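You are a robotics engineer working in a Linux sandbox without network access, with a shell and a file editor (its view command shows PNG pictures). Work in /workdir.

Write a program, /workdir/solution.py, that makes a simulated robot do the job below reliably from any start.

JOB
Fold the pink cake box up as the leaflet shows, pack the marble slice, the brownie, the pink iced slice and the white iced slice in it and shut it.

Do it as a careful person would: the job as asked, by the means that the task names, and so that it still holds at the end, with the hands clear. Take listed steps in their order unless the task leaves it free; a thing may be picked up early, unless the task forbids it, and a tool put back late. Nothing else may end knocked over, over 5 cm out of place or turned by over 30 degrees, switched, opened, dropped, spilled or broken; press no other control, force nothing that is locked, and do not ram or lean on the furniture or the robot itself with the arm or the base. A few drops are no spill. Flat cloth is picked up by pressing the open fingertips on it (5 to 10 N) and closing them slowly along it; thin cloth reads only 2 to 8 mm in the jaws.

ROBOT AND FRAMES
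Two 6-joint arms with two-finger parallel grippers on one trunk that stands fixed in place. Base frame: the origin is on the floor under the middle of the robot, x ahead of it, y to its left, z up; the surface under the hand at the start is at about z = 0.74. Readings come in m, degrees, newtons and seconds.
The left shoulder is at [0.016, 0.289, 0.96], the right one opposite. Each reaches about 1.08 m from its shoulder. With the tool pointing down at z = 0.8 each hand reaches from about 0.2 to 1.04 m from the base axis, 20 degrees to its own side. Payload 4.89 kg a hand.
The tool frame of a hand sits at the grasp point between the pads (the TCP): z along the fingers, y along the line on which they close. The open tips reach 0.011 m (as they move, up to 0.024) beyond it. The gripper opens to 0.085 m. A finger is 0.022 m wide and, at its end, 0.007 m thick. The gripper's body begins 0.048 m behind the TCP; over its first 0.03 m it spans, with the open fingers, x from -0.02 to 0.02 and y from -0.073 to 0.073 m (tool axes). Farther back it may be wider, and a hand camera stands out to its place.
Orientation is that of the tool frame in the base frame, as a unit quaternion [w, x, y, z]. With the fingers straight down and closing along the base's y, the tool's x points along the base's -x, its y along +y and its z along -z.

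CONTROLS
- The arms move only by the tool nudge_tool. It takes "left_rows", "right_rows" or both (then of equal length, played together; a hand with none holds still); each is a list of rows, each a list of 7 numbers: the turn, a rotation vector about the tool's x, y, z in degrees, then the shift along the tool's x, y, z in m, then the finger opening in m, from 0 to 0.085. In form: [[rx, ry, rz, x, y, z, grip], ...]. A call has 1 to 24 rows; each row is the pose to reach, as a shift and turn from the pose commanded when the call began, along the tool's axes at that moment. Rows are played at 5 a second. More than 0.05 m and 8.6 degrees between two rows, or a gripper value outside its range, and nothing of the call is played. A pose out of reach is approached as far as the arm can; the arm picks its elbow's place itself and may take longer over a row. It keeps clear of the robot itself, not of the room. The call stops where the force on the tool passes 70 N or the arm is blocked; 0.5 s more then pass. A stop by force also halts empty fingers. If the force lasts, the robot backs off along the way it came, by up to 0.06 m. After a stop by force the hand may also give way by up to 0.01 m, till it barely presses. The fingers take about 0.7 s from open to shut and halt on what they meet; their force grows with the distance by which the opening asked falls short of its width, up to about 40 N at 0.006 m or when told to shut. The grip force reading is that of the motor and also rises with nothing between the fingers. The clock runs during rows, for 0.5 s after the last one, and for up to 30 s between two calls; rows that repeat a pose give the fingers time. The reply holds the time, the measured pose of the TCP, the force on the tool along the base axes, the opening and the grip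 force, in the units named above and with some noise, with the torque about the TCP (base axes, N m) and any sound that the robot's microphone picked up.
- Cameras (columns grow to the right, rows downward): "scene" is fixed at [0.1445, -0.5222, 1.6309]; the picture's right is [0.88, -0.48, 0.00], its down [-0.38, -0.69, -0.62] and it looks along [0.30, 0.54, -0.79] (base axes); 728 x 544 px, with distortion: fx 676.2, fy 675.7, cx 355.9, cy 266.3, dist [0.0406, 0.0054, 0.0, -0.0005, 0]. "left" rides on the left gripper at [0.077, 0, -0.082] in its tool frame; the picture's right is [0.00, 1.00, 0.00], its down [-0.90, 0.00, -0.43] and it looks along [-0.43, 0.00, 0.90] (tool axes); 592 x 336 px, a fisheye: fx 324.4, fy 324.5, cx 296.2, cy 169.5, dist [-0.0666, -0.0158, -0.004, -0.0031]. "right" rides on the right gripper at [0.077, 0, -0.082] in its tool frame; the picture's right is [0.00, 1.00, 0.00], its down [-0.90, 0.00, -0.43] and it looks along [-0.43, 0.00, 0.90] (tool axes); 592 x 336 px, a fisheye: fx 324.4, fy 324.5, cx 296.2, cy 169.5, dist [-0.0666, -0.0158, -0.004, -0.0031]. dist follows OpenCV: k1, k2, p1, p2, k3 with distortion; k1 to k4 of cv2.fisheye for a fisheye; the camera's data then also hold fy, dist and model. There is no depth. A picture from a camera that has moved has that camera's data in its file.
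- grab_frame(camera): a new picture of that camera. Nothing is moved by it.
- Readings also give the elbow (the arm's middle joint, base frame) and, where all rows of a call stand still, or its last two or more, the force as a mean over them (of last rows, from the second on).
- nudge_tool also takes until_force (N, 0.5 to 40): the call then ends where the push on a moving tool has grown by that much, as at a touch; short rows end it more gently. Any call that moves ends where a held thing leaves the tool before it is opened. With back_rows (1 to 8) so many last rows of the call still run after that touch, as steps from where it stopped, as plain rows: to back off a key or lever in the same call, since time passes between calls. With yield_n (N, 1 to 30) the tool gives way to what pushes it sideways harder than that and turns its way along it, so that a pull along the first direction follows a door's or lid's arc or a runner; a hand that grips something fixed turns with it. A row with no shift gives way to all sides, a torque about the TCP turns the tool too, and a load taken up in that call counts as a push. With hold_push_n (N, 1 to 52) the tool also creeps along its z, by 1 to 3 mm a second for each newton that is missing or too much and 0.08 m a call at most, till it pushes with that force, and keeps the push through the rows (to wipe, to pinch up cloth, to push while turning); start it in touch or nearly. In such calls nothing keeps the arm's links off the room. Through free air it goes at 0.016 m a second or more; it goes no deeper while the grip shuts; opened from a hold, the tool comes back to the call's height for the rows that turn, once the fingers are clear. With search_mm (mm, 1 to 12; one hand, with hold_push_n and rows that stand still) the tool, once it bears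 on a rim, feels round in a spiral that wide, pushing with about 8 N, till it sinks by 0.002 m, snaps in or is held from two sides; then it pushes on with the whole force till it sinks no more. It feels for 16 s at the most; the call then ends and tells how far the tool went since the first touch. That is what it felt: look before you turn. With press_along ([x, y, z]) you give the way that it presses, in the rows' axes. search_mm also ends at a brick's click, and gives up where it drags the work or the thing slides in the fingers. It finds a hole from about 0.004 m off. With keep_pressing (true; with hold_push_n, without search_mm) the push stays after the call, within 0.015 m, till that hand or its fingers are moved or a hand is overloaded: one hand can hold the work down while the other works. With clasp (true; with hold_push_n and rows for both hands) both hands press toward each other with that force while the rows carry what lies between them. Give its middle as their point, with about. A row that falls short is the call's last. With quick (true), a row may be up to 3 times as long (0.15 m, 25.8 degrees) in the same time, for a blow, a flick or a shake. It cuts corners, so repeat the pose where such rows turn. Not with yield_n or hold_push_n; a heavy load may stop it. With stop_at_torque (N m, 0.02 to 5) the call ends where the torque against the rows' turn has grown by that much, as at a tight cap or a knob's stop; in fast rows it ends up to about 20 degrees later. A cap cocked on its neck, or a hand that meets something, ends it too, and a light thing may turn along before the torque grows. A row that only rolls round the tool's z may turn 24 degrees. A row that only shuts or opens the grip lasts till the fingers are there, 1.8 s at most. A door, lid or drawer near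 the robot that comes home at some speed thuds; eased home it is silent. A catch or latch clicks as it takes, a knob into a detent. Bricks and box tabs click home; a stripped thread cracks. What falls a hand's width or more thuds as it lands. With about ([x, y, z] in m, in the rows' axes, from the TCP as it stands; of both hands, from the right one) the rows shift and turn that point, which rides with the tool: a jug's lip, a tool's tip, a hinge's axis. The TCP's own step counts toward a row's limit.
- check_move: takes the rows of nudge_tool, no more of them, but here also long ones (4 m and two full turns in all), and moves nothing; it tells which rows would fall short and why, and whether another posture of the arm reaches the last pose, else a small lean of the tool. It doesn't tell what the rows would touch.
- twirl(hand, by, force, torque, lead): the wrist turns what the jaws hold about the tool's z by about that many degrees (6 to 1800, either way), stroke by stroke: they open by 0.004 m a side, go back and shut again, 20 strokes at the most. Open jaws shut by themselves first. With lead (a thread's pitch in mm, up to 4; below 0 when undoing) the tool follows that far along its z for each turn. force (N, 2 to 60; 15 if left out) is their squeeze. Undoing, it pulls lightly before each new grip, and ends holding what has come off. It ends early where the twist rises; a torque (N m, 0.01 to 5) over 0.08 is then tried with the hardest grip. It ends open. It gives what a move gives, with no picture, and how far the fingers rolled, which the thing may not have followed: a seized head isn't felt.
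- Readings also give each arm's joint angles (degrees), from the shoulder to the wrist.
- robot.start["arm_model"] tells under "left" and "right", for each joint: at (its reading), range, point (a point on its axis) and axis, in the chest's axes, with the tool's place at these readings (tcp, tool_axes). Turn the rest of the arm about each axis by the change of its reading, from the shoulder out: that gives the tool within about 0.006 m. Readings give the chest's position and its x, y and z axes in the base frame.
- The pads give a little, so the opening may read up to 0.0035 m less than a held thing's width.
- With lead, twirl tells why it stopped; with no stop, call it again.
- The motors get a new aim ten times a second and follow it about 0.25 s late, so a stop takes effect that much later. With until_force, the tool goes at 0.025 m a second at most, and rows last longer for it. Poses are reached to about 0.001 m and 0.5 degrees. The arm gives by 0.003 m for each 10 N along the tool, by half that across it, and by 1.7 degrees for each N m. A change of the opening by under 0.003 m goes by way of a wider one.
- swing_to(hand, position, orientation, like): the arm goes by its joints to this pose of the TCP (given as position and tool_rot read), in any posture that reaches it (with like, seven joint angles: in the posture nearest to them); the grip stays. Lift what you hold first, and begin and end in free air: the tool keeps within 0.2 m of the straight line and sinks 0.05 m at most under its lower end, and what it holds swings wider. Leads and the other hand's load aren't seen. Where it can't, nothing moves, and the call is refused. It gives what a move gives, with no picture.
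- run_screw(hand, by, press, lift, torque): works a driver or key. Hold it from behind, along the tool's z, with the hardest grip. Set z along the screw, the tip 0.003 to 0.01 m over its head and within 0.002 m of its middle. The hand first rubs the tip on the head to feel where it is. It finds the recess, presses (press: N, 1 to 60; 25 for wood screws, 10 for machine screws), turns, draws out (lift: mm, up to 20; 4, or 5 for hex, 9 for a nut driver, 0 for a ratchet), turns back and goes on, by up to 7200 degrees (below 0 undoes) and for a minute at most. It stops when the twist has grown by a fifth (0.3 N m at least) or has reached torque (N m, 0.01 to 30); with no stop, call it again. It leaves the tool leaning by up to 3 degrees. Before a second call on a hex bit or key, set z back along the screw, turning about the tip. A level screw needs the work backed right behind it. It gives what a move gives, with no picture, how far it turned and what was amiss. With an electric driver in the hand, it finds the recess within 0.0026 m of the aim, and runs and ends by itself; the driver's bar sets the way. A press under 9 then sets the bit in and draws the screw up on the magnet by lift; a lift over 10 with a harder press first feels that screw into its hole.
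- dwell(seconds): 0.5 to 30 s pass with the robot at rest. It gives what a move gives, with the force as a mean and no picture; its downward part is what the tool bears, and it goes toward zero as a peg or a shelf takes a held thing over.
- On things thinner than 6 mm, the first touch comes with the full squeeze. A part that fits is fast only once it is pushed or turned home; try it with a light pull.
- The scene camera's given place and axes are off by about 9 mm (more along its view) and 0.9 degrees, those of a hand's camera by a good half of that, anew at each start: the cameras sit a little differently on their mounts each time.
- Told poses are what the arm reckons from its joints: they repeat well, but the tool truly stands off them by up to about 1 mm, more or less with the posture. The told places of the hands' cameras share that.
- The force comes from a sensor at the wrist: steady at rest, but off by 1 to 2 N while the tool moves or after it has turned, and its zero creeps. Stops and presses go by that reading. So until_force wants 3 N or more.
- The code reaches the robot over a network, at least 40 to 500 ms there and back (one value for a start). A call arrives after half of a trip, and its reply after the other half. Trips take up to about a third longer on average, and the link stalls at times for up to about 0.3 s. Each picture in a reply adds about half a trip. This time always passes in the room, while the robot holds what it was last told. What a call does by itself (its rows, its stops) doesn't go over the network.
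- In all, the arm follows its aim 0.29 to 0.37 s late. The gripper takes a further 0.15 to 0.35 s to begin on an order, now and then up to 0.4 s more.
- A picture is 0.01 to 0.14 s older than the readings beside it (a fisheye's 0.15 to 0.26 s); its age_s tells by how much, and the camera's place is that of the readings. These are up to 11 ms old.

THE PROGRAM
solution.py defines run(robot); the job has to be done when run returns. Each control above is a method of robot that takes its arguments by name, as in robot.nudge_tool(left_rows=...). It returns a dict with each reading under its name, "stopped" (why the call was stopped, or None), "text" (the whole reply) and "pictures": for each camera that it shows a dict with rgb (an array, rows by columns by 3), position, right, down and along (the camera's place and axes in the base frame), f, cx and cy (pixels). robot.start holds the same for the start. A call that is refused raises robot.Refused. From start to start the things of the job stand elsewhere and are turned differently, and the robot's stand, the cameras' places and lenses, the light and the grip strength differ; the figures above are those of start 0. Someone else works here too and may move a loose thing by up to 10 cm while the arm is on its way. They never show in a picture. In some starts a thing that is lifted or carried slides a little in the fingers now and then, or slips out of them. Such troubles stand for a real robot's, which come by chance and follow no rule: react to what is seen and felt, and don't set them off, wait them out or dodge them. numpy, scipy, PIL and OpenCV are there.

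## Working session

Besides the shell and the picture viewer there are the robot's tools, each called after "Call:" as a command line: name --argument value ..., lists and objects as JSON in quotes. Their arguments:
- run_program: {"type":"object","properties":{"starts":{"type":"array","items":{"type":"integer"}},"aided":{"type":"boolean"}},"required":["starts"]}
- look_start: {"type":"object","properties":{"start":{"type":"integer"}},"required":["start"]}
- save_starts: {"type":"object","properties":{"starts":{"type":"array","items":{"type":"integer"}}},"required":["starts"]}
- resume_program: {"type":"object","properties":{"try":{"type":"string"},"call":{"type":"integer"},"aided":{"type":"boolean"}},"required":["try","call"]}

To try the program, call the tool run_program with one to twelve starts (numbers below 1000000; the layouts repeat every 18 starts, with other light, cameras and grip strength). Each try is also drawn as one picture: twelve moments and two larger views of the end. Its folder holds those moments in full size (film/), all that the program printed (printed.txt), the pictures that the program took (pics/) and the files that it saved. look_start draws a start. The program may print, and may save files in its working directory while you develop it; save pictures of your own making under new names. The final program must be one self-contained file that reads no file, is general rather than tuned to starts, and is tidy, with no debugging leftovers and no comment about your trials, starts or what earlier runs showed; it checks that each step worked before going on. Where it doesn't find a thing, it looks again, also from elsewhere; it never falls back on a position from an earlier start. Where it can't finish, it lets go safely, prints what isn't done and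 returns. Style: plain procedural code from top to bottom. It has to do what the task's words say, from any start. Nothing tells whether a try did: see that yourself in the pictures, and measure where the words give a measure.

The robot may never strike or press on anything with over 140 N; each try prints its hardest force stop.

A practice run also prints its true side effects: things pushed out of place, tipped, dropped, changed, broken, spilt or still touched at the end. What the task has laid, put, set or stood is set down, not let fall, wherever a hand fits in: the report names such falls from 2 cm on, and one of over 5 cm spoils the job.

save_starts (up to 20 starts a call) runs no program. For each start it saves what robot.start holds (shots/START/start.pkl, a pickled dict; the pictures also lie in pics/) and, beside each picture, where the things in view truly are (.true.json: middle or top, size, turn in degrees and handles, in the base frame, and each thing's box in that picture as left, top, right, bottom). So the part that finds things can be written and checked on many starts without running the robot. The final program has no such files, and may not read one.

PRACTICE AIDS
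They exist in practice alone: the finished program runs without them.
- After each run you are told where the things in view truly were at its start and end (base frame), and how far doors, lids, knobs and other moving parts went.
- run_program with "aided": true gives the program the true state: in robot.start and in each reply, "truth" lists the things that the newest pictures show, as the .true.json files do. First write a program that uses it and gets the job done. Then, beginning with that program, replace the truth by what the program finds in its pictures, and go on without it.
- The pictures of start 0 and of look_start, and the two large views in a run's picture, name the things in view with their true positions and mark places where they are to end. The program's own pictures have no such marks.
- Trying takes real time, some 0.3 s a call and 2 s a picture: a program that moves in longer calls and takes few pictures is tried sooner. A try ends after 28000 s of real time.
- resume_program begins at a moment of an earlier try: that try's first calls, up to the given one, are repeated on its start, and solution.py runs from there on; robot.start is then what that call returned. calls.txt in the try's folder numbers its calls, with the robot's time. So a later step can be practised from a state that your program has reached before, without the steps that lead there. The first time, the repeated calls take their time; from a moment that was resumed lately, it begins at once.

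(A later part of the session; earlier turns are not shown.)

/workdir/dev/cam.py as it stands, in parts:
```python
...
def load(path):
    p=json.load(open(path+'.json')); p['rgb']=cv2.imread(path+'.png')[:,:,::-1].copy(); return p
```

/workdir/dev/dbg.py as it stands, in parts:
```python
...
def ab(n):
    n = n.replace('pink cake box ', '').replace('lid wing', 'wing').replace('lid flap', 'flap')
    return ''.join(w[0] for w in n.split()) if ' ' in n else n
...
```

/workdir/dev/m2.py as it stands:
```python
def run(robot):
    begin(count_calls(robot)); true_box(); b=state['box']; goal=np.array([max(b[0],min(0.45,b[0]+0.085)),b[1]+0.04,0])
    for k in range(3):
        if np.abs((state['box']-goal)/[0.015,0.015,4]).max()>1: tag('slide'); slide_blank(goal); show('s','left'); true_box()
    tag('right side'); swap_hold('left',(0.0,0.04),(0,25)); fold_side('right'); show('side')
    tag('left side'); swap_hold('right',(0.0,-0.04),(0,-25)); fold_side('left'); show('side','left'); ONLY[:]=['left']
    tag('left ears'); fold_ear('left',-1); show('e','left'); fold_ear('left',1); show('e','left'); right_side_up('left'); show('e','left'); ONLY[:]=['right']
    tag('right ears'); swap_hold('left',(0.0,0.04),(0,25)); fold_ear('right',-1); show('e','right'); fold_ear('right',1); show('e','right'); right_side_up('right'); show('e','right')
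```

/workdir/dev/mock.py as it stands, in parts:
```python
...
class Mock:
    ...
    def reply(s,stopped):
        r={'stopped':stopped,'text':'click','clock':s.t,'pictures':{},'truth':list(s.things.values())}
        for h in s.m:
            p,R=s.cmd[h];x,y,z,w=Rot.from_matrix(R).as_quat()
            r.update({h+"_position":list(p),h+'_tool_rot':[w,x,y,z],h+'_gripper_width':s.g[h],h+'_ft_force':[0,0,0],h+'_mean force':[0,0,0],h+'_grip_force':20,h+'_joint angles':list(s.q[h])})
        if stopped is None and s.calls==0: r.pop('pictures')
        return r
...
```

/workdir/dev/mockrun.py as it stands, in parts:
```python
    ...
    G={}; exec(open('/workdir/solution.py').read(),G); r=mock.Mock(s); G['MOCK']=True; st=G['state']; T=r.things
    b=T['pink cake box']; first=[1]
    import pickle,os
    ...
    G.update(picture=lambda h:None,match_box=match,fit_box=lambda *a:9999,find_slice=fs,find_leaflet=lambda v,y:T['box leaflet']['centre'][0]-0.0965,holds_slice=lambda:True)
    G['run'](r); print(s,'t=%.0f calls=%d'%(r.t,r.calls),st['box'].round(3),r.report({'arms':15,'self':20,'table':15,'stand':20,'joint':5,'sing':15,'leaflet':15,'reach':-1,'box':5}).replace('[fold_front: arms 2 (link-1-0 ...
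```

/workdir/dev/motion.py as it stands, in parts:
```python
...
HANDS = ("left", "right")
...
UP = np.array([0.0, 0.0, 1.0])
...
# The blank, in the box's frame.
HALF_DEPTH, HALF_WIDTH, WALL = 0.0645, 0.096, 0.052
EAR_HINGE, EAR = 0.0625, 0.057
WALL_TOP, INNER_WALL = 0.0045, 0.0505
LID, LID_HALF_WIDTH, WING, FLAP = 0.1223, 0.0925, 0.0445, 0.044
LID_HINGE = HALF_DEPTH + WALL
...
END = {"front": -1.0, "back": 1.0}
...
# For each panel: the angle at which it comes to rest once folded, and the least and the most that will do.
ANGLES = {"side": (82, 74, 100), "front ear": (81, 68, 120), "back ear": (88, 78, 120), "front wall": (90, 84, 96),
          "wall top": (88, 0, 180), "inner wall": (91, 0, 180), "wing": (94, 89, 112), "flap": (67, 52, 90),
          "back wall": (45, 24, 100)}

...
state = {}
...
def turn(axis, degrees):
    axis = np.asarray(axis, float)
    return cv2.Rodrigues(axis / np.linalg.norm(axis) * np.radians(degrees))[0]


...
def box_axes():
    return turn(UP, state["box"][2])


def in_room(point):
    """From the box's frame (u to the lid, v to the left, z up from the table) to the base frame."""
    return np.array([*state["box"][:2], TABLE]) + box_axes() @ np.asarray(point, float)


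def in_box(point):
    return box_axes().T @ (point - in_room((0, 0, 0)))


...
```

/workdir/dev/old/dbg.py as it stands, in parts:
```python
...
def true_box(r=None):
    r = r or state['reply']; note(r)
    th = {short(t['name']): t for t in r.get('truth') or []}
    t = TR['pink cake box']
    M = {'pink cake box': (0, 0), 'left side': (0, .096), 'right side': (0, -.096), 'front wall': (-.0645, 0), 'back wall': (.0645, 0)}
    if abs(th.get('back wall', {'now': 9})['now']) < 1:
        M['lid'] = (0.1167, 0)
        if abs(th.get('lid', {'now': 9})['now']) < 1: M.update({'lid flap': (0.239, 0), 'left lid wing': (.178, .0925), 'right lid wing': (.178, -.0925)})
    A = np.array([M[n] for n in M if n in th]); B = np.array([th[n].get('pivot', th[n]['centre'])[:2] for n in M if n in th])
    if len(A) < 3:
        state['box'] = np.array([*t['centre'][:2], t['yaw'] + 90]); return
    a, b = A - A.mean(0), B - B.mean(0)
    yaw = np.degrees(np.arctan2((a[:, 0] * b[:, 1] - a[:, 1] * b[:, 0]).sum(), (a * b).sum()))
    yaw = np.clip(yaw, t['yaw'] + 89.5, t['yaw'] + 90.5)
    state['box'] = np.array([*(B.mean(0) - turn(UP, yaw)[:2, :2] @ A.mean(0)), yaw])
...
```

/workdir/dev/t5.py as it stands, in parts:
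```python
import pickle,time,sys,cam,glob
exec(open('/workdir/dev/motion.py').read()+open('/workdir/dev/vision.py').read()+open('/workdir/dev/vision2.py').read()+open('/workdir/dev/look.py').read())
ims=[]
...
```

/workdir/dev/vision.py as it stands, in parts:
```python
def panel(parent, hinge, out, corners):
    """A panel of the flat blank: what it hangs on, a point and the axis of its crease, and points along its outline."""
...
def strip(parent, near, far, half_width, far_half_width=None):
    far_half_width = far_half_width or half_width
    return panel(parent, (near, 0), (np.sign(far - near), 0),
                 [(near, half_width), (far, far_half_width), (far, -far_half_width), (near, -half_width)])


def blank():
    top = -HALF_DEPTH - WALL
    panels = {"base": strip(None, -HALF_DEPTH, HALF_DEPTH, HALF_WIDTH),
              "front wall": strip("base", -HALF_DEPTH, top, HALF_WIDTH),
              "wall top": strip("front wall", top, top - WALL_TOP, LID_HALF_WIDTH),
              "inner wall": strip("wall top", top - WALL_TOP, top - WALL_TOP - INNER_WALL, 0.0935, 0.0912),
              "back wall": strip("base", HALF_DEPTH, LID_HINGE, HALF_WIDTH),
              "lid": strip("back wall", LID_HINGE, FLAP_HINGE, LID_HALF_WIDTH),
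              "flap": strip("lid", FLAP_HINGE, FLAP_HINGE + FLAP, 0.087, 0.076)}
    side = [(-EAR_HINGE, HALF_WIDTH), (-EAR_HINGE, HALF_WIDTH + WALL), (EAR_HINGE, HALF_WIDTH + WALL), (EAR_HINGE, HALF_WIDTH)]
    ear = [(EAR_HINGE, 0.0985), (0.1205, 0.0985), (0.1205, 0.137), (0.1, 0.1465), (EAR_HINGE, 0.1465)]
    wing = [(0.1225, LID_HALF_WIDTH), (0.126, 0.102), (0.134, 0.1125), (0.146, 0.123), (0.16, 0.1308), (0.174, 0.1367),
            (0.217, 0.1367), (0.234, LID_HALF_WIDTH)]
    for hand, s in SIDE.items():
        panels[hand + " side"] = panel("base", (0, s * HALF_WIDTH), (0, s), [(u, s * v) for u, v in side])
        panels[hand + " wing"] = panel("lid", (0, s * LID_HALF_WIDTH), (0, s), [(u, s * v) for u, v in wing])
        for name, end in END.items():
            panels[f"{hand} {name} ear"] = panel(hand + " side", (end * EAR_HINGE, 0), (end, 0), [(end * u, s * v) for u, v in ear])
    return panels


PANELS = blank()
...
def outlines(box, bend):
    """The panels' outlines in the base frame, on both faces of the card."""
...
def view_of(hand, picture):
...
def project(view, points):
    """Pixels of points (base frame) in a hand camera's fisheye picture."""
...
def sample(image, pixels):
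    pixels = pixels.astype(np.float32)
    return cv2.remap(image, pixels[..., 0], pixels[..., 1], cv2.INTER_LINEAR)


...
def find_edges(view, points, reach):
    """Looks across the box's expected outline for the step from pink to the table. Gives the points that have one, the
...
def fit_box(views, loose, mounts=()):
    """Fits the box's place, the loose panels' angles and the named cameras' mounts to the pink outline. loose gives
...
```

View /workdir/start0/pics/000_scene.png

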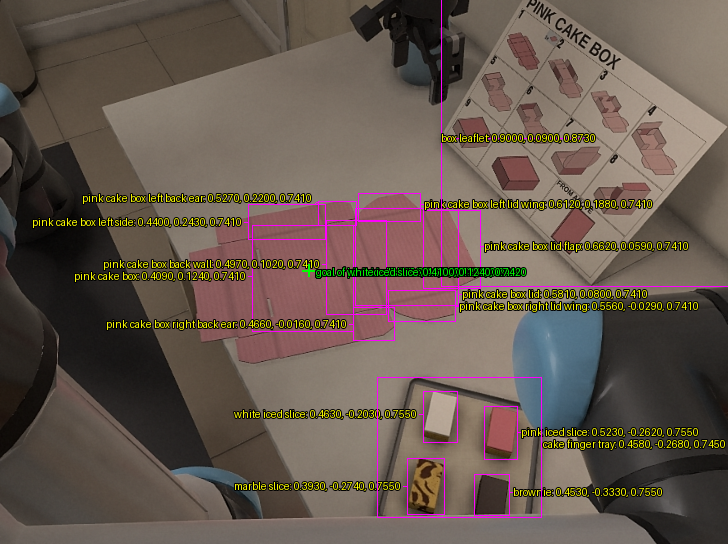

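```bash
cd /workdir/dev; cat > t6.py <<'EOF'
import pickle,time,sys,cam
exec(open('/workdir/dev/motion.py').read()+open('/workdir/dev/vision.py').read()+open('/workdir/dev/vision2.py').read())
def true_box(TR):
    M = {'': (0, 0), ' left side': (0, .096), ' right side': (0, -.096), ' front wall': (-.0645, 0), ' back wall': (.0645, 0),' lid':(0.1167,0),' lid flap': (0.239, 0), ' left lid wing': (.178, .0925), ' right lid wing': (.178, -.0925)}
    K=[n for n in M if 'pink cake box'+n in TR]
    A=np.array([M[n] for n in K]); B=np.array([TR['pink cake box'+n].get('pivot',TR['pink cake box'+n]['centre'])[:2] for n in K])
    a, b = A - A.mean(0), B - B.mean(0)
    yaw = np.degrees(np.arctan2((a[:, 0] * b[:, 1] - a[:, 1] * b[:, 0]).sum(), (a * b).sum()))
    return np.array([*(B.mean(0) - turn(UP, yaw)[:2, :2] @ A.mean(0)), yaw])
def err(box): 
    d=turn(UP,box[2])[:2,:2].T@(state['box']-box)[:2]*1000; return np.round([*d,state['box'][2]-box[2]],2).tolist()
def reset(box): state.update(bend=dict.fromkeys(PANELS, 0.0), mount={hand: np.zeros(6) for hand in HANDS},box=box.copy())
D={}
for s in (0,9,7):
    out,TR=pickle.load(open(f'/workdir/runs/039_start{s}/survey.pkl','rb'))
    D[s]=([view_of(h,p) for n,h,p,r in out],[n for n,h,p,r in out],true_box(TR),out)
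if __name__=='__main__':
  for s in D:
    V,N,box,out=D[s]; print(s,box.round(4))
    reset(box); n=fit_box(V,{},HANDS); print(' all',n,err(box),{h:(state['mount'][h]*1000).round(1).tolist() for h in HANDS})
    for h in HANDS:
        reset(box); n=fit_box([v for v in V if v['hand']==h],{},[h]); print('  ',h,n,err(box),(state['mount'][h]*1000).round(1).tolist())
    reset(box); fit_box(V,{},HANDS); b0=state['box'].copy()
    t=''
    for v,nm in zip(V,N):
        state['box']=b0.copy(); n=fit_box([v],{}); t+='   %s %s %d %s'%(v['hand'][0],nm,n,err(box)); t+='\n' if v['hand']=='right' or nm[1]==0 else ''
    if s==0: print(t.replace(', ',','))
EOF
python3 t6.py
```

```text
0 [  0.4091   0.1245 -14.514 ]
 all 5792 [-1.58, 0.25, -0.1] {'left': [-1.5, 1.6, -0.2, 4.2, -8.4, -0.2], 'right': [-4.4, -1.8, -6.6, 2.5, 4.9, -0.9]}
   left 3365 [-0.56, 1.5, 0.18] [-2.7, 2.8, 0.2, 5.7, -9.3, 4.7]
   right 3395 [-2.27, -1.02, 0.04] [-2.5, -0.2, -6.5, 4.5, 0.2, 1.1]
   l (0,0.11,0.27,90) 240 [-2.33,0.42,-0.06]   r (0,0.11,0.27,90) 264 [-2.25,-0.26,-0.14]
   l (0,0.11,0.27,90) 240 [-2.37,0.43,-0.06]   r (0,0.11,0.27,90) 265 [-2.26,-0.23,-0.17]
   l (-0.055,0.11,0.17,0) 201 [-0.39,0.67,-0.17]   r (-0.055,0.11,0.17,0) 201 [-1.04,-0.16,-0.19]
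   l (-0.055,0.11,0.17,0) 201 [-0.33,0.69,-0.18]   r (-0.055,0.11,0.17,0) 201 [-1.04,-0.12,-0.19]
   l (-0.055,0.11,0.28,0) 207 [-0.59,0.61,-0.18]   r (-0.055,0.11,0.28,0) 208 [-1.4,-0.89,-0.12]
   l (0.055,0.11,0.17,140) 201 [-1.97,1.83,0.01]   r (0.055,0.11,0.17,140) 151 [-3.41,-0.68,-0.13]
   l (0.055,0.11,0.28,140) 261 [-2.3,2.27,-0.09]   r (0.055,0.11,0.28,140) 268 [-2.44,-0.43,-0.14]
   l (0.15,0.13,0.2,90) 239 [-2.02,0.93,0.02]   r (0.15,0.13,0.2,90) 246 [-1.71,0.52,-0.18]
   l (-0.13,0.13,0.2,90) 238 [-2.08,-0.3,-0.06]   r (-0.13,0.13,0.2,90) 257 [-2.23,-0.25,-0.16]
   l (0,0.13,0.12,90) 147 [-1.55,0.41,0.02]   r (0,0.13,0.12,90) 185 [-2.58,0.46,-0.26]
   l (0,0,0.25,90) 202 [-1.45,1.35,-0.26]
   l (0,0,0.25,0) 201 [0.24,1.05,-0.21]
   l (0,0,0.25,-70) 219 [0.76,2.03,-0.12]
   l (0,0,0.15,-70) 198 [0.72,2.38,-0.2]
   l (0,0,0.15,0) 187 [0.39,0.92,-0.22]
   l (0,0,0.15,90) 182 [-1.2,1.39,-0.25]
   r (0,0,0.25,90) 200 [-2.22,-0.43,0.08]
   r (0,0,0.25,0) 200 [-1.49,-0.55,-0.09]
   r (0,0,0.25,-70) 190 [-1.38,-1.45,-0.08]
   r (0,0,0.15,-70) 179 [-1.18,-1.49,-0.02]
   r (0,0,0.15,0) 185 [-1.46,-0.01,-0.05]
   r (0,0,0.15,90) 188 [-2.71,0.08,0.09]

9 [ 0.4428  0.2069 13.3363]
 all 5899 [-1.25, -0.28, -0.03] {'left': [-4.7, -0.5, 6.0, -4.4, 0.6, -0.0], 'right': [-3.4, -0.1, 4.2, -7.1, 1.8, 13.4]}
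   left 3277 [-1.25, 1.44, -0.02] [-6.9, 1.4, 6.1, -2.6, 4.3, -0.3]
   right 3462 [-1.14, -1.06, -0.17] [-2.7, 0.3, 4.5, -7.0, 1.7, 11.2]
7 [ 0.5084  0.1811 -0.8037]
 all 6347 [-1.15, -1.48, 0.24] {'left': [-4.0, -5.5, 3.5, 9.9, -3.3, 4.5], 'right': [5.1, -11.4, 6.1, -2.8, -5.6, -3.4]}
   left 3404 [-2.17, -1.78, 0.1] [-4.2, -5.8, 3.2, 9.4, -1.5, 2.2]
   right 3387 [-0.08, -0.73, -0.19] [4.0, -11.8, 6.0, -3.2, -2.0, -9.2]
```

```bash
cd /workdir/dev; cat > t7.py <<'EOF'
from t6 import *
def fit_n(views, st=0.0007, sr=0.002, mt=0.0035, mr=0.006):
    start=np.concatenate([state['box'],np.zeros(12+6*len(views))])
    doubt=np.array([0.05,0.05,20]+([mt]*3+[mr]*3)*2+([st]*3+[sr]*3)*len(views))
    def vals(off): 
        x=start+off*doubt; return x[:3],dict(zip(HANDS,x[3:15].reshape(2,6))),x[15:].reshape(-1,6)
    def misfit(off):
        b,m,nu=vals(off); P=outlines(b,state['bend']); R=[]
        for v,n,(i,f,nr,fo) in zip(views,nu,edges):
            state['mount'][v['hand']]=m[v['hand']]+n
            R.append(((project(v,P[f,i])-fo)*nr).sum(1))
        return np.concatenate(R+[off*W])
    off=np.zeros(len(start))
    for reach in (14,7,3):
        b,m,nu=vals(off); P=outlines(b,state['bend']); edges=[]
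        for v,n in zip(views,nu):
            state['mount'][v['hand']]=m[v['hand']]+n; edges.append(find_edges(v,P,reach))
        off=least_squares(misfit,off,loss='soft_l1',f_scale=reach/3,diff_step=1e-4,max_nfev=6).x
    b,m,nu=vals(off); state['box']=b; state['mount']=m; return nu
W=1.0
S={'cur':[(-.055,.11,.17,0),(.055,.11,.17,140),(0,.11,.27,90)],
   'low3':[(0,0,.15,-70),(0,0,.15,0),(0,0,.15,90)],
   'low2hi':[(0,0,.15,-70),(0,0,.15,90),(0,.11,.27,90)],
   'c4':[(0,0,.15,-70),(0,0,.15,90),(0,0,.25,-70),(0,.11,.27,90)],
   'c4b':[(0,0,.15,-70),(0,0,.15,0),(.055,.11,.17,140),(0,.11,.27,90)],
   'sim5':[(-.055,.11,.17,0),(.055,.11,.17,140),(0,.11,.27,90),(.15,.13,.2,90),(-.13,.13,.2,90)],
   }
for k,names in S.items():
  for mode in (0,1):
    t='%6s %d'%(k,mode); t0=time.time()
    for s in D:
        V,N,box,out=D[s]; U=[next(v for v,n in zip(V,N) if n==nm and v['hand']==h) for nm in names for h in HANDS]
        reset(box); (fit_n(U) if mode else fit_box(U,{},HANDS)); e=err(box); fit_box(V[:2],{}); t+='  %s>%s'%(np.round(e,1).tolist(),np.round(err(box),1).tolist())
    print(t.replace(', ',','),'%.0fs'%(time.time()-t0),flush=True)
EOF
python3 t7.py
```

```text
   cur 0  [-2.2,1.4,-1.2]>[-2.3,1.3,-1.2]  [-2.4,-1.0,0.8]>[-2.5,-1.0,0.8]  [-1.3,-1.9,0.9]>[-1.5,-1.9,0.9] 2s
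   cur 1  [-3.1,0.8,-0.3]>[-3.0,0.7,-0.3]  [-2.9,-0.3,0.0]>[-2.5,-0.1,0.0]  [-3.0,-0.8,0.3]>[-2.4,-0.5,0.4] 3s
  low3 0  [-0.8,1.1,-0.1]>[-1.6,0.8,-0.1]  [-1.0,1.8,-1.8]>[1.0,-0.2,-1.6]  [-1.0,-1.6,0.4]>[-1.0,-2.0,0.4] 2s
  low3 1  [-3.1,0.8,-0.1]>[-2.3,-1.9,-0.2]  [-3.0,-0.0,-0.1]>[-1.8,-0.4,-0.2]  [-3.3,-0.6,0.1]>[-1.2,-1.8,-0.0] 3s
low2hi 0  [-1.0,1.1,0.0]>[-1.2,1.0,0.0]  [-1.2,0.6,-0.0]>[-1.4,0.7,0.0]  [-1.1,-1.9,0.8]>[-1.3,-2.0,0.8] 2s
low2hi 1  [-3.4,0.5,-0.1]>[-3.1,0.3,-0.1]  [-3.4,0.1,-0.1]>[-3.0,0.1,-0.0]  [-3.9,-0.9,0.3]>[-3.5,-1.2,0.3] 2s
    c4 0  [-1.2,1.1,-0.8]>[-1.6,1.1,-0.8]  [-1.2,0.1,0.2]>[-1.6,-0.3,0.3]  [-1.0,-2.3,1.1]>[-0.8,-2.5,1.1] 2s
    c4 1  [-3.5,0.6,-0.2]>[-2.1,0.8,-0.3]  [-3.2,0.2,-0.0]>[-1.5,-0.4,0.1]  [-3.8,-1.1,0.3]>[-1.3,-1.7,0.3] 3s
   c4b 0  [-1.5,2.0,-1.2]>[-1.6,1.9,-1.2]  [-1.5,-0.9,0.6]>[-1.6,-0.9,0.6]  [-1.0,-2.6,1.0]>[-1.2,-2.5,1.0] 2s
   c4b 1  [-3.1,0.7,-0.3]>[-2.0,0.6,-0.5]  [-3.1,0.0,0.0]>[-1.7,0.3,0.1]  [-3.3,-1.2,0.4]>[-1.8,-1.7,0.5] 3s
  sim5 0  [-2.2,-0.3,0.1]>[-2.4,-0.3,0.1]  [-1.7,0.1,-0.1]>[-1.9,0.3,-0.1]  [-1.2,-1.0,0.1]>[-1.4,-1.0,0.1] 2s
  sim5 1  [-2.8,0.6,-0.1]>[-2.8,0.4,-0.0]  [-2.8,-0.3,0.0]>[-2.7,-0.1,0.0]  [-2.8,-0.5,0.2]>[-2.8,-0.4,0.2] 4s
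```

```bash
cd /workdir/dev; cat > t8.py <<'EOF'
from t6 import *
names=list(PANELS); owner=np.repeat(np.arange(len(names)),[len(p['outline']) for p in PANELS.values()]); flat=np.concatenate([p['outline'] for p in PANELS.values()])
acc={}
for s in D:
    V,N,box,out=D[s]; reset(box); fit_box(V,{},HANDS); M={h:state['mount'][h].copy() for h in HANDS}; state['box']=box.copy(); P=outlines(box,state['bend']); rows=[]
    for v,nm in zip(V,N):
        h=v['hand']; m=M[h].copy()
        for reach in (8,3):
            state['mount'][h]=m; i,f,nr,fo=find_edges(v,P,reach)
            def mis(x):
                state['mount'][h]=x; return ((project(v,P[f,i])-fo)*nr).sum(1)
            m=least_squares(mis,m,loss='cauchy',f_scale=reach/5,x_scale=0.01).x
        r=mis(m)
        R=cv2.Rodrigues(m[3:])[0]@v['axes']; pos=np.array(v['position'])-R.T@m[:3]
        dr=Rotation.from_matrix(R.T@v['axes']).as_rotvec()
        rows.append((h,nm,(pos-v['position'])*1000,dr*1000,v['axes'],np.median(np.abs(r))))
        dist=np.linalg.norm(P[f,i]-pos,axis=1)
        for k,e,d in zip(i,r,dist):
            if abs(e)<2.5: acc.setdefault(k,[]).append(-e*d/324*1000)
    # split into a part fixed to the camera and a part fixed in the room
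    for h in HANDS:
        Q=[r for r in rows if r[0]==h]; A=np.vstack([np.hstack([r[4].T,np.eye(3)[:,:2]]) for r in Q])
        for j,lab in ((2,'pos'),(3,'rot')):
            y=np.concatenate([r[j] for r in Q]); x=np.linalg.lstsq(A,y,rcond=None)[0]
            print(s,h,lab,'mount',x[:3].round(1),'room',x[3:].round(1),'rms',(y-A@x).reshape(-1,3).std(0).round(1),'med px %.2f'%np.mean([r[5] for r in Q]))
for n in names:
    ks=[k for k in acc if names[owner[k]]==n and len(acc[k])>15]
    if ks: print(n,' '.join('(%.0f,%.0f)%+.1f'%(flat[k,0]*1000,flat[k,1]*1000,np.median(acc[k])) for k in sorted(ks)[::3]))
EOF
python3 t8.py
```

```text
0 left pos mount [ 2.1 -4.  -0.3] room [ 3.3 -2.1] rms [1.1 0.8 1.5] med px 0.14
0 left rot mount [-8.7 10.6 -0.7] room [-0.4  7.4] rms [1.9 2.3 2.4] med px 0.14
0 right pos mount [ 3.7 -0.2  7.1] room [ 5.1 -1.5] rms [1.3 1.6 1.4] med px 0.16
0 right rot mount [-5.7 -3.4 -2.6] room [5.3 6.6] rms [3.9 2.4 2.1] med px 0.16
9 left pos mount [ 5.7 -2.8 -5.3] room [4.5 1. ] rms [1.3 1.7 1.9] med px 0.17
9 left rot mount [-0.3 -0.8  2.9] room [-6.4  6.8] rms [3.8 2.4 2.2] med px 0.17
9 right pos mount [ 3.3 -1.8 -4.7] room [4.2 2. ] rms [1.2 0.8 1.6] med px 0.14
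9 right rot mount [  3.3  -3.3 -15.1] room [-0.8  8. ] rms [2.7 2.8 2. ] med px 0.14
7 left pos mount [ 3.6  4.5 -3.6] room [5.8 1.2] rms [1.  0.6 1.5] med px 0.14
7 left rot mount [-12.6   3.2   0.8] room [0.3 8.6] rms [2. 2. 2.] med px 0.14
7 right pos mount [-3.3 11.9 -5.3] room [ 3.4 -1.3] rms [1.  1.1 1.3] med px 0.14
7 right rot mount [3.8 0.4 4.7] room [6.2 7.3] rms [2.8 2.  2. ] med px 0.14
inner wall (-126,93)+0.1 (-139,93)+0.1 (-153,92)-0.0 (-167,91)-0.1 (-172,76)-0.5 (-172,62)+1.2 (-172,47)+1.2 (-172,32)-0.1 (-172,17)-0.2 (-172,2)-0.3 (-172,-12)-0.3 (-172,-27)-0.4 (-172,-42)+1.0 (-172,-57)+1.0 (-172,-71)-0.0 (-172,-86)-0.4 (-158,-92)-0.1 (-144,-92)+0.0 (-130,-93)+0.0
lid (121,92)+0.0 (239,-88)+0.7
flap (243,86)+0.5 (256,83)+0.3 (270,79)+0.1 (283,71)+0.0 (283,56)+0.1 (283,42)+0.1 (283,27)+0.0 (283,12)+0.1 (283,-2)+0.1 (283,-17)+0.0 (283,-32)+0.0 (283,-47)+0.0 (283,-61)+0.0 (278,-77)-0.1 (265,-80)+0.1 (252,-84)+0.2
left side (-58,148)-0.1 (-43,148)-0.0 (-29,148)+0.0 (-14,148)-0.0 (0,148)-0.1 (14,148)-0.1 (29,148)-0.2 (43,148)-0.3 (58,148)-0.4
left wing (124,96)-0.7 (137,115)+0.1 (150,125)-0.3 (164,132)+0.1 (179,137)+0.1 (193,137)+0.0 (207,137)-0.0 (220,128)+0.0 (226,115)+0.1 (231,101)+0.1
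left front ear (-120,103)+0.1 (-120,118)+0.1 (-120,132)+0.0 (-108,143)+0.2 (-91,146)+0.2 (-77,146)+0.2
left back ear (120,103)-0.1 (120,118)-0.0 (120,132)-0.0 (108,143)-0.2 (91,146)-0.3 (77,146)-0.3
right side (-58,-148)-0.0 (-43,-148)+0.0 (-29,-148)+0.0 (-14,-148)+0.0 (0,-148)-0.0 (14,-148)-0.1 (29,-148)-0.2 (43,-148)-0.2 (58,-148)-0.4
right wing (124,-96)-0.7 (137,-115)+0.3 (150,-125)-0.2 (164,-132)+0.1 (179,-137)+0.0 (193,-137)+0.0 (207,-137)-0.0 (220,-128)-0.0 (226,-115)+0.1 (231,-101)+0.1
right front ear (-120,-103)+0.0 (-120,-118)-0.1 (-120,-132)-0.1 (-108,-143)+0.2 (-91,-146)+0.2 (-77,-146)+0.1
right back ear (120,-103)-0.1 (120,-118)-0.0 (120,-132)+0.0 (108,-143)-0.2 (91,-146)-0.3 (77,-146)-0.3
```

```bash
cd /workdir/dev; cat > t9.py <<'EOF'
from t6 import *
import glob,json
A={}
for s in D:
    out,TR=pickle.load(open(f'/workdir/runs/039_start{s}/survey.pkl','rb')); box=D[s][2]; state['box']=box
    for n,t in TR.items():
        if 'cake box' in n: A.setdefault(n,[]).append(np.r_[in_box(np.array(t['centre'])),in_box(np.array(t.get('pivot',t['centre']))),t['size']])
for n in A:
    if 'right' not in n: print(n[13:],(np.mean(A[n],0)*1000).round(1).tolist())
names=list(PANELS); owner=np.repeat(np.arange(len(names)),[len(p['outline']) for p in PANELS.values()]); flat=np.concatenate([p['outline'] for p in PANELS.values()])
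# groups of outline points, each with its own outward offset (mm)
def group(k):
    n=names[owner[k]].replace('left ','').replace('right ',''); u,v=flat[k,0]*1000,abs(flat[k,1])*1000
    if n=='inner wall': return (n,'tab' if 36<v<68 else 'end') if u<-171 else (n,'side')
    if n=='flap': return (n,'end' if u>282 else 'side')
    if 'ear' in n: return (n,'end' if abs(u)>120 else 'side' if v>146 else 'bevel')
    if n=='wing': return (n,'side' if v>136 else 'far' if u>217 else 'arc')
    return (n,'')
G=sorted({group(k) for k in range(len(flat))}); gi=np.array([G.index(group(k)) for k in range(len(flat))])
rowsA=[];rowsb=[];nv=0;blocks=[]
for si,s in enumerate(D):
    V,N,box,out=D[s]; reset(box); fit_box(V,{},HANDS); P=outlines(state['box'],state['bend']); E=[find_edges(v,P,4) for v in V]; P=outlines(box,state['bend'])
    for v,(i,f,nr,fo) in zip(V,E):
        h=v['hand']; m=state['mount'][h].copy(); r=lambda Q:((project(v,Q)-fo)*nr).sum(1); r0=r(P[f,i]); J=np.zeros((len(i),len(G)+36))
        for k in range(6):
            state['mount'][h]=m+np.eye(6)[k]*1e-4; J[:,len(G)+si*12+HANDS.index(h)*6+k]=(r(P[f,i])-r0)/0.1
        state['mount'][h]=m
        t=P[0,i+1 if i.max()+1<P.shape[1] else np.minimum(i+1,P.shape[1]-1)]-P[0,i-1]; n3=np.cross(t,UP); n3/=np.linalg.norm(n3,axis=1,keepdims=True)
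        J[np.arange(len(i)),gi[i]]=np.abs(r(P[f,i]+n3*1e-3)-r0)
        rowsA.append(J); rowsb.append(-r0)
A_=np.vstack(rowsA); b=np.concatenate(rowsb); w=np.ones(len(b))
for _ in range(5):
    x=np.linalg.solve((A_*w[:,None]).T@A_+1e-3*np.eye(A_.shape[1]),(A_*w[:,None]).T@b); w=1/(1+((A_@x-b)/2)**2)
print([(g,round(float(o),2),int((A_[:,k]>0).sum())) for k,(g,o) in enumerate(zip(G,x)) if (A_[:,k]>0).sum()>20]); print(np.median(np.abs(A_@x-b)))
EOF
python3 t9.py
```

```text
Traceback (most recent call last):
  File "/workdir/dev/t9.py", line 7, in <module>
    if 'cake box' in n: A.setdefault(n,[]).append(np.r_[in_box(np.array(t['centre'])),in_box(np.array(t.get('pivot',t['centre']))),t['size']])
                                                                                                                                   ~^^^^^^^^
KeyError: 'size'
```

```bash
cd /workdir/dev; sed -i "s/,t\['size'\]\])/,t.get('size',[])])/" t9.py; python3 t9.py
```

```text
Traceback (most recent call last):
  File "/workdir/dev/t9.py", line 7, in <module>
    if 'cake box' in n: A.setdefault(n,[]).append(np.r_[in_box(np.array(t['centre'])),in_box(np.array(t.get('pivot',t['centre']))),t.get('size',[])])
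                                                                        ~^^^^^^^^^^
KeyError: 'centre'
```

```bash
cd /workdir/dev; sed -i "s/if 'cake box' in n: A/if 'cake box' in n and 'centre' in t: A/" t9.py; python3 t9.py
```

```text
 [-0.1, -0.2, 1.0, -0.1, -0.2, 1.0, 192.0, 129.0, 2.0]
 back wall [90.7, 0.2, 1.0, 64.9, -0.1, 1.0]
 front wall [-90.9, 0.1, 1.0, -64.4, 0.1, 1.0]
 left back ear [89.9, 122.0, 1.0, 62.0, 122.6, 1.0]
 left front ear [-91.6, 121.5, 1.0, -62.4, 122.8, 1.0]
 left lid wing [180.8, 112.4, 1.0, 178.3, 92.7, 1.0]
 left side [0.2, 122.2, 1.0, 0.2, 95.7, 1.0]
 lid [177.7, 0.2, 1.0, 116.6, 0.2, 1.0]
 wall top [-119.1, -0.2, 1.0, -116.8, 0.2, 1.0]
 inner wall [-147.0, -0.2, 1.0, -121.2, 0.1, 1.0]
 lid flap [261.0, 0.1, 1.0, 238.6, 0.2, 1.0]
[(('back ear', 'bevel'), -0.38, 648), (('back ear', 'end'), -1.62, 1100), (('back ear', 'side'), 0.43, 1096), (('flap', 'end'), 0.73, 2679), (('flap', 'side'), 1.08, 1451), (('front ear', 'bevel'), 1.41, 470), (('front ear', 'end'), 2.34, 769), (('front ear', 'side'), 0.45, 928), (('inner wall', 'end'), 1.82, 1039), (('inner wall', 'side'), 0.21, 1021), (('inner wall', 'tab'), 3.55, 654), (('lid', ''), 1.14, 366), (('side', ''), 0.36, 3798), (('wing', 'arc'), 1.56, 1914), (('wing', 'far'), 0.16, 1399), (('wing', 'side'), 1.1, 1212)]
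0.4635781022687417
```

```bash
cd /workdir/dev; cat >> t9.py <<'EOF'
res=0.0005; U,W=np.meshgrid(np.arange(-.185,.295,res),np.arange(.16,-.16,-res)); S=[]
for si,s in enumerate(D):
    V,N,box,out=D[s]; reset(box); fit_box(V,{},HANDS); state['box']=box
    for hi,h in enumerate(HANDS): state['mount'][h]=state['mount'][h]+x[len(G)+si*12+hi*6:][:6]*1e-3
    Q=np.stack([U,W,U*0+0.001],-1)@box_axes().T+in_room((0,0,0))
    for v,n in zip(V,N):
        if n[2]>0.21: continue
        p=project(v,Q); a=sample(v['pink'],p); a[(p<2).any(-1)|(p>(589,333)).any(-1)|(sample(v['light'],p)<0.2)]=np.nan; S.append(a)
import warnings; warnings.simplefilter('ignore')
m=np.nanmedian(S,0); m=np.nan_to_num((m+m[::-1])/2); lv=(np.median(m[300:340,300:400])+np.median(m[:20,-60:]))/2
c=max(cv2.findContours((m>lv).astype(np.uint8),cv2.RETR_EXTERNAL,cv2.CHAIN_APPROX_NONE)[0],key=len); a=cv2.approxPolyDP(c,1.2,True)[:,0]
print([(float(round(U[j,i]*1000,1)),float(round(W[j,i]*1000-.25,1))) for i,j in a if W[j,i]>0])
cv2.imwrite('/workdir/w/a.png',np.clip(m*500+30,0,255).astype(np.uint8))
EOF
python3 t9.py | tail -1
```

```text
[(-173.0, 89.2), (-173.0, 74.2), (-175.5, 65.2), (-175.5, 39.7), (-173.5, 31.7), (284.0, 73.2), (281.0, 77.2), (243.5, 86.7), (240.0, 88.7), (238.5, 91.2), (232.5, 96.7), (217.5, 135.2), (215.0, 137.2), (173.5, 137.7), (166.0, 135.2), (153.5, 128.7), (141.0, 120.7), (134.5, 115.2), (126.0, 105.2), (124.0, 101.7), (123.0, 96.2), (119.5, 93.2), (115.5, 96.7), (119.0, 101.7), (118.5, 136.2), (116.5, 138.2), (98.0, 146.8), (63.5, 146.8), (54.0, 148.2), (-58.5, 148.2), (-64.5, 146.8), (-102.5, 146.8), (-120.5, 138.2), (-122.5, 134.7), (-123.0, 107.2), (-122.0, 100.7), (-118.5, 97.7), (-118.5, 95.7), (-119.5, 94.7), (-124.0, 93.2), (-170.5, 91.2)]
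```

View /workdir/w/a.png

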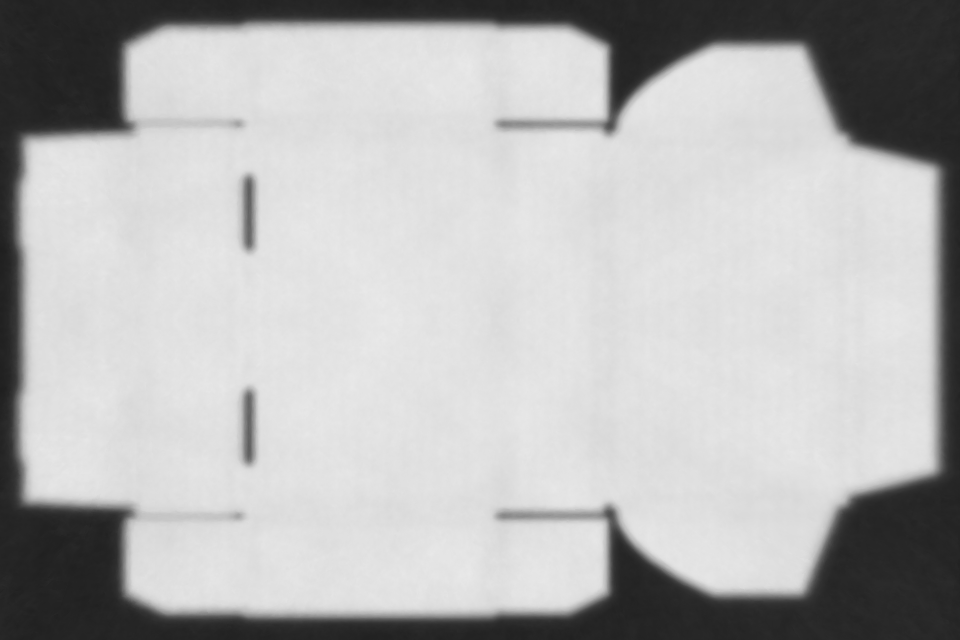

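```bash
cd /workdir/dev; python3 - <<'EOF'
s=open('vision.py').read()
s=s.replace('''              "inner wall": strip("wall top", top - WALL_TOP, top - WALL_TOP - INNER_WALL, 0.0935, 0.0912),
''','''              "inner wall": panel("wall top", (top - WALL_TOP, 0), (-1, 0), inner + [(u, -v) for u, v in inner[::-1]]),
''').replace('''    top = -HALF_DEPTH - WALL
    panels''','''    top = -HALF_DEPTH - WALL
    inner = [(top - WALL_TOP, 0.0935), (-0.1732, 0.0912), (-0.1732, 0.071), (-0.1753, 0.068), (-0.1753, 0.037), (-0.1732, 0.034)]
    panels''').replace('FLAP_HINGE + FLAP, 0.087, 0.076)','FLAP_HINGE + FLAP, 0.088, 0.0765)')
s=s.replace('''    ear = [(EAR_HINGE, 0.0985), (0.1205, 0.0985), (0.1205, 0.137), (0.1, 0.1465), (EAR_HINGE, 0.1465)]
    wing = [(0.1225, LID_HALF_WIDTH), (0.126, 0.102), (0.134, 0.1125), (0.146, 0.123), (0.16, 0.1308), (0.174, 0.1367),
            (0.217, 0.1367), (0.234, LID_HALF_WIDTH)]
''','''    wing = [(0.1225, LID_HALF_WIDTH), (0.124, 0.1015), (0.128, 0.108), (0.1345, 0.1152), (0.141, 0.1207), (0.1535, 0.1287),
            (0.1725, 0.1377), (0.2165, 0.1377), (0.2335, LID_HALF_WIDTH)]
''').replace('''        for name, end in END.items():
''','''        for name, end in END.items():
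            tip = EAR_HINGE + EAR[name]
            ear = [(EAR_HINGE, 0.098), (tip, 0.098), (tip, 0.137), (tip - 0.0205, 0.1469), (EAR_HINGE, 0.1469)]
''')
open('vision.py','w').write(s)
s=open('motion.py').read()
s=s.replace('EAR_HINGE, EAR = 0.0625, 0.057','EAR_HINGE, EAR = 0.0625, {"front": 0.0602, "back": 0.0563}').replace('0.0045, 0.0505','0.0045, 0.0522').replace('0.1223, 0.0925, 0.0445, 0.044','0.1223, 0.0925, 0.0445, 0.0448').replace('0.0645, 0.096, 0.052','0.0645, 0.096, 0.0522')
open('motion.py','w').write(s)
EOF
python3 t7.py; python3 t8.py | cut -c1-210
```

```text
   cur 0  [-0.6,1.5,-1.1]>[-0.5,1.3,-1.1]  [-0.6,-0.9,0.8]>[-0.5,-0.9,0.7]  [0.4,-1.8,0.8]>[0.3,-1.9,0.9] 1s
   cur 1  [0.1,0.6,-0.4]>[-0.2,0.3,-0.3]  [0.4,-0.1,0.0]>[0.2,-0.0,0.1]  [0.2,-1.1,0.4]>[0.1,-1.3,0.5] 2s
  low3 0  [-0.7,-0.6,-0.0]>[-0.8,-0.5,-0.0]  [0.2,0.0,-1.0]>[1.6,-0.4,-0.9]  [0.0,-1.4,0.1]>[-0.7,-2.3,0.2] 2s
  low3 1  [0.3,0.6,-0.1]>[-1.3,0.4,-0.2]  [0.3,0.3,-0.1]>[-0.7,0.1,0.0]  [0.1,-0.8,0.1]>[-0.6,-2.0,0.1] 2s
low2hi 0  [-0.5,-0.7,0.0]>[-0.6,-0.8,-0.0]  [0.3,0.9,0.2]>[0.2,0.9,0.3]  [0.1,-2.1,0.9]>[0.2,-2.2,0.9] 2s
low2hi 1  [0.4,0.5,-0.1]>[-0.1,0.3,-0.1]  [0.2,0.2,0.0]>[-0.0,0.2,0.1]  [-0.2,-0.9,0.2]>[-0.4,-1.3,0.3] 2s
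    c4 0  [-0.2,0.3,-0.7]>[-0.4,0.6,-0.8]  [0.0,-0.7,0.2]>[-0.2,-0.6,0.3]  [0.1,-2.4,1.1]>[0.3,-2.5,1.1] 2s
    c4 1  [0.1,0.6,-0.2]>[-0.6,0.3,-0.3]  [0.3,0.2,0.0]>[-0.2,0.0,0.2]  [0.0,-1.1,0.4]>[-0.2,-1.9,0.4] 3s
   c4b 0  [-0.2,1.6,-1.1]>[-0.4,1.6,-1.1]  [0.0,-1.0,0.4]>[-0.1,-0.8,0.4]  [0.2,-2.7,1.1]>[-0.0,-2.8,1.1] 2s
   c4b 1  [0.0,0.9,-0.5]>[-0.6,0.7,-0.5]  [0.3,-0.0,0.1]>[-0.2,-0.1,0.2]  [-0.1,-1.4,0.5]>[-0.2,-1.9,0.5] 4s
  sim5 0  [-0.9,-0.4,0.1]>[-1.0,-0.5,0.1]  [-0.5,0.4,-0.1]>[-0.5,0.4,-0.1]  [0.4,-0.9,0.0]>[0.4,-0.9,0.1] 2s
  sim5 1  [0.2,0.4,-0.1]>[-0.1,0.2,-0.1]  [0.4,-0.0,-0.0]>[0.3,0.0,-0.0]  [0.1,-0.8,0.1]>[-0.0,-1.0,0.2] 4s
0 left pos mount [ 2.4 -2.9 -1.5] room [-1.4 -0.9] rms [0.5 0.4 0.4] med px 0.09
0 left rot mount [-5.9  9.9 -2.8] room [-1.3 -1.1] rms [0.7 0.7 0.6] med px 0.09
0 right pos mount [3.5 0.2 5. ] room [1.  0.4] rms [0.3 0.5 0.3] med px 0.10
0 right rot mount [-4.7 -3.   0.1] room [ 0.3 -0.4] rms [1.1 0.6 0.4] med px 0.10
9 left pos mount [ 6.1 -1.9 -7.6] room [ 0.  -1.1] rms [0.4 0.6 0.3] med px 0.10
9 left rot mount [ 1.6 -1.5 -0.1] room [-0.8 -0.8] rms [1.3 1.1 0.4] med px 0.10
9 right pos mount [ 3.1 -0.6 -5.9] room [-0.5  0.8] rms [0.2 0.4 0.4] med px 0.08
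9 right rot mount [  6.3  -2.8 -13.1] room [ 0.6 -0.3] rms [1.1 0.8 0.4] med px 0.08
7 left pos mount [ 4.   5.1 -5.3] room [1.1 0.8] rms [0.3 0.4 0.3] med px 0.08
7 left rot mount [-11.2   2.5  -1.9] room [2.4 0.3] rms [1.  0.6 0.6] med px 0.08
7 right pos mount [-3.7 12.7 -7.1] room [-1.4 -0.7] rms [0.4 0.6 0.4] med px 0.08
7 right rot mount [5.4 1.1 7.2] room [ 4. -1.] rms [1.2 0.9 0.4] med px 0.08
inner wall (-126,93)+0.1 (-140,93)+0.1 (-154,92)-0.0 (-168,91)-0.1 (-173,79)-0.1 (-175,59)-0.1 (-175,46)-0.1 (-173,24)-0.0 (-173,10)-0.0 (-173,-5)+0.0 (-173,-19)-0.0 (-175,-41)-0.1 (-175,-55)-0.1 (-173,-75)-0.0
lid (122,92)+0.9 (239,-88)+0.8
flap (243,87)+0.1 (257,83)+0.1 (270,80)+0.1 (284,72)-0.1 (284,57)-0.1 (284,42)-0.1 (284,27)-0.1 (284,12)-0.1 (284,-2)-0.1 (284,-17)-0.1 (284,-32)-0.1 (284,-47)-0.1 (284,-62)-0.2 (279,-78)-0.1 (266,-81)+0.0 (252
left side (-58,148)-0.1 (-43,148)+0.0 (-29,148)+0.0 (-14,148)+0.0 (0,148)-0.0 (14,148)-0.0 (29,148)-0.0 (43,148)-0.0 (58,148)-0.1
left wing (123,97)+0.3 (138,118)-0.0 (157,130)+0.1 (169,136)+0.2 (187,138)-0.0 (202,138)-0.0 (218,133)+0.0 (223,120)+0.3 (228,106)+0.5
left front ear (-123,103)+0.1 (-123,118)+0.1 (-123,132)+0.1 (-110,143)+0.1 (-92,147)-0.0 (-77,147)-0.1
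left back ear (119,103)+0.0 (119,118)+0.0 (119,132)+0.0 (106,143)+0.0 (89,147)-0.1 (76,147)-0.1
right side (-58,-148)-0.0 (-43,-148)-0.0 (-29,-148)-0.0 (-14,-148)+0.0 (0,-148)-0.0 (14,-148)+0.0 (29,-148)-0.0 (43,-148)-0.0 (58,-148)-0.1
right wing (126,-105)+0.2 (145,-123)-0.0 (161,-132)+0.2 (177,-138)-0.0 (192,-138)-0.0 (207,-138)-0.1 (220,-129)+0.1 (225,-115)+0.4 (230,-102)+0.6
right front ear (-123,-103)+0.1 (-123,-118)+0.1 (-123,-132)+0.1 (-110,-143)+0.1 (-92,-147)-0.0 (-77,-147)-0.1
right back ear (119,-103)+0.0 (119,-118)+0.1 (119,-132)+0.0 (106,-143)+0.0 (89,-147)-0.0 (76,-147)-0.1
```

```bash
cd /workdir/runs; grep -n "roll_front\|fold_front" 038_start0/log.txt | cut -d: -f2- | sed 's/fold_front\///' | cut -c1-190 | head -64
```

```text
104 roll_front/peel t210 Fl[-6,1,30] R[-186.9,0.2,2.5] g0.0 |
105 roll_front/peel t211 STOP(stopped in row 4 (right hand) Fl[-5,1,30] R[-187.4,1.1,0.7] g0.0 |
106 roll_front/peel t212 Fl[-5,1,30] R[-187.0,0.8,0.5] g0.0 |
107 roll_front/peel t215 Fl[-3,0,30] R[-179.7,0.5,0.3] g0.0 Fr[-8,1,3] |
108 roll_front/peel t217 Fl[-2,0,29] R[-165.2,0.5,36.4] g0.0 Fr[-10,-1,5] | box=[4,-2,1]/1/t0 fw=-0 iw=27 wt=17
109 roll_front/peel t219 Fl[-3,0,29] R[-189.7,-0.0,4.6] g0.0 | fw=0 iw=8 wt=3
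110 roll_front t221 Fl[-3,-1,29] R[-188.8,-28.0,2.9] g49.9 |
111 roll_front t223 Fl[-2,-1,29] R[-124.9,-28.2,70.5] g49.6 | fw=17 iw=52 wt=21
112 roll_front t226 Fl[-2,-1,29] R[-94.0,-27.2,81.6] g49.9 | fw=6 iw=27 wt=5
113 roll_front t229 Fl[-2,-1,29] R[-78.5,-0.5,65.9] g49.9 |
114 roll_front t230 Fl[-2,-1,30] R[-59.3,-0.2,53.0] g49.9 |
115 roll_front t232 Fl[-2,-2,29] R[-53.0,0.1,44.2] g43.5 |
116 roll_front t233 Fl[-2,-1,29] R[-49.9,-0.3,37.1] g36.8 |
117 roll_front t235 Fl[-1,-1,29] R[-51.8,-0.2,31.7] g30.1 |
118 roll_front t237 Fl[-2,-1,29] R[-54.1,-0.2,25.3] g22.7 |
119 roll_front t239 Fl[-2,-1,29] R[-58.4,-0.7,20.1] g14.7 |
120 roll_front t241 Fl[-2,-1,29] R[-62.4,-0.4,17.9] g0.0 |
121 fold_front t244 L[-61.3,50.9,63.0] g0.0 |
122 fold_front t246 R[-62.4,-0.2,17.3] g9.9 |
123 press_down t248 L[-60.0,50.7,48.1] g0.0 Fl[1,-2,29] | box=[3,3,2]/0/t1 bw=-1 fw=1 iw=26 lfe=77 ls=91 rs=84
124 press_down t251 L[-59.4,50.6,48.0] g0.0 Fl[-1,-3,49] | box=[3,3,1]/0/t0 bw=-0 fw=0 ls=92
125 fold_front t253 Fl[0,-3,49] R[-63.1,-0.2,17.6] g0.0 |
126 fold_front t255 Fl[0,-3,49] R[-62.8,-0.4,18.0] g30.1 |
127 fold_front t257 Fl[0,-3,49] R[-63.2,-0.6,17.8] g0.0 |
128 fold_front t259 Fl[0,-3,49] R[-62.9,-0.7,18.1] g30.1 |
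129 fold_front t261 Fl[1,-3,49] R[-62.9,0.0,17.9] g0.0 |
130 fold_front t263 Fl[0,-3,49] R[-62.6,-0.9,18.8] g30.1 |
131 fold_front t266 L[-2.6,172.3,107.6] g0.0 | fw=5 lbe=90 lfe=75 ls=84 rbe=91
141 roll_front/peel t284 Fl[-6,0,30] R[-188.1,-0.3,2.1] g0.0 |
142 roll_front/peel t285 STOP(stopped in row 4 (right hand) Fl[-6,1,29] R[-188.5,-0.4,0.6] g0.0 |
143 roll_front/peel t286 Fl[-6,1,30] R[-188.5,-0.4,0.7] g0.0 |
144 roll_front/peel t289 Fl[-6,1,29] R[-176.8,-0.0,0.6] g0.0 |
145 roll_front/peel t291 Fl[-5,1,29] R[-165.9,0.0,0.3] g0.0 Fr[-3,1,1] | fw=-0 iw=37 wt=9
146 roll_front/peel t294 Fl[-4,1,28] R[-162.1,0.3,2.9] g0.0 Fr[-8,0,8] | box=[4,-2,1]/1/t0 iw=43 wt=8
147 roll_front/peel t296 Fl[-4,1,29] R[-145.6,-0.2,35.3] g0.0 | fw=19 iw=39 wt=11
148 roll_front/peel t298 Fl[-4,1,29] R[-190.0,0.2,3.7] g0.0 | fw=8 iw=28 wt=7
149 roll_front t299 Fl[-4,1,29] R[-189.9,-28.6,1.8] g50.6 |
150 roll_front t302 Fl[-4,0,28] R[-124.7,-28.7,69.1] g50.6 | fw=26 iw=48 wt=15
151 roll_front t304 Fl[-3,1,28] R[-94.8,-27.3,79.7] g50.6 | fw=46 iw=58 lfe=78 ls=80 rfe=80 rs=82 wt=18
152 roll_front t306 Fl[-4,1,28] R[-76.9,-0.3,66.6] g50.6 | fw=61 iw=75 lfe=82 ls=78 rfe=83 rs=80 wt=19
153 roll_front t308 Fl[-3,0,28] R[-56.8,-0.0,56.7] g51.2 Fr[1,0,6] | fw=78 iw=77 lfe=102 ls=79 rfe=96
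154 roll_front t310 Fl[-3,0,28] R[-50.4,-0.1,45.8] g44.5 | fw=82 iw=92 lfe=89 ls=86 rfe=89 rs=86 wt=18
155 roll_front t311 Fl[-3,0,29] R[-48.4,-0.2,38.2] g37.1 Fr[3,2,2] | fw=84 iw=106 ls=88 rs=88 wt=17
156 roll_front t313 Fl[-3,1,28] R[-50.1,-0.2,30.6] g30.7 Fr[3,0,0] | fw=87 iw=123 lfe=90 ls=90 rfe=90 rs=90 wt=14
157 roll_front t315 Fl[-3,1,28] R[-54.7,-0.4,24.0] g22.7 | fw=90 iw=138 wt=16
158 roll_front t317 Fl[-3,1,28] R[-57.5,-0.4,20.3] g15.7 Fr[5,1,0] | fw=91 iw=134 wt=34
159 roll_front t319 Fl[-4,1,29] R[-59.0,-0.5,18.2] g6.4/39N Fr[11,1,3] | iw=127 wt=52
160 fold_front t321 L[-62.5,50.0,63.3] g0.0 Fr[0,-1,5] | box=[0,-2,1]/-0/t0 bw=-0 iw=126 wt=53
161 fold_front t324 R[-63.9,-0.3,18.2] g10.2 | box=[-3,-2,1]/-0/t0 bw=0 iw=129 wt=43
162 press_down t327 STOP(stopped in row 7 (left hand)) L[-58.5,51.5,53.4] g0.0 Fl[4,-1,2] | box=[-3,2,1]/4/t0 bw=-0 fw=90 iw=107 ls=89 rs=89 wt=69
163 press_down t329 L[-57.2,51.3,52.6] g0.0 Fl[-2,-1,50] | bw=0 fw=91 iw=104 lfe=91 rfe=91 wt=73
164 fold_front t331 Fl[-2,0,48] R[-66.5,-0.2,18.5] g6.7/40N Fr[-3,0,-1] | box=[-4,1,1]/3/t0 fw=90 iw=102 lfe=90 rfe=90 wt=79
165 fold_front t333 Fl[2,-3,45] R[-60.9,0.1,18.6] g30.4 <heard: click,click> | fw=91 iw=84 ls=90 rs=90 wt=96
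166 fold_front t335 L[-2.6,172.5,105.5] g0.0 | box=[-4,2,1]/3/t0 bw=-0 fw=90 wt=95
```

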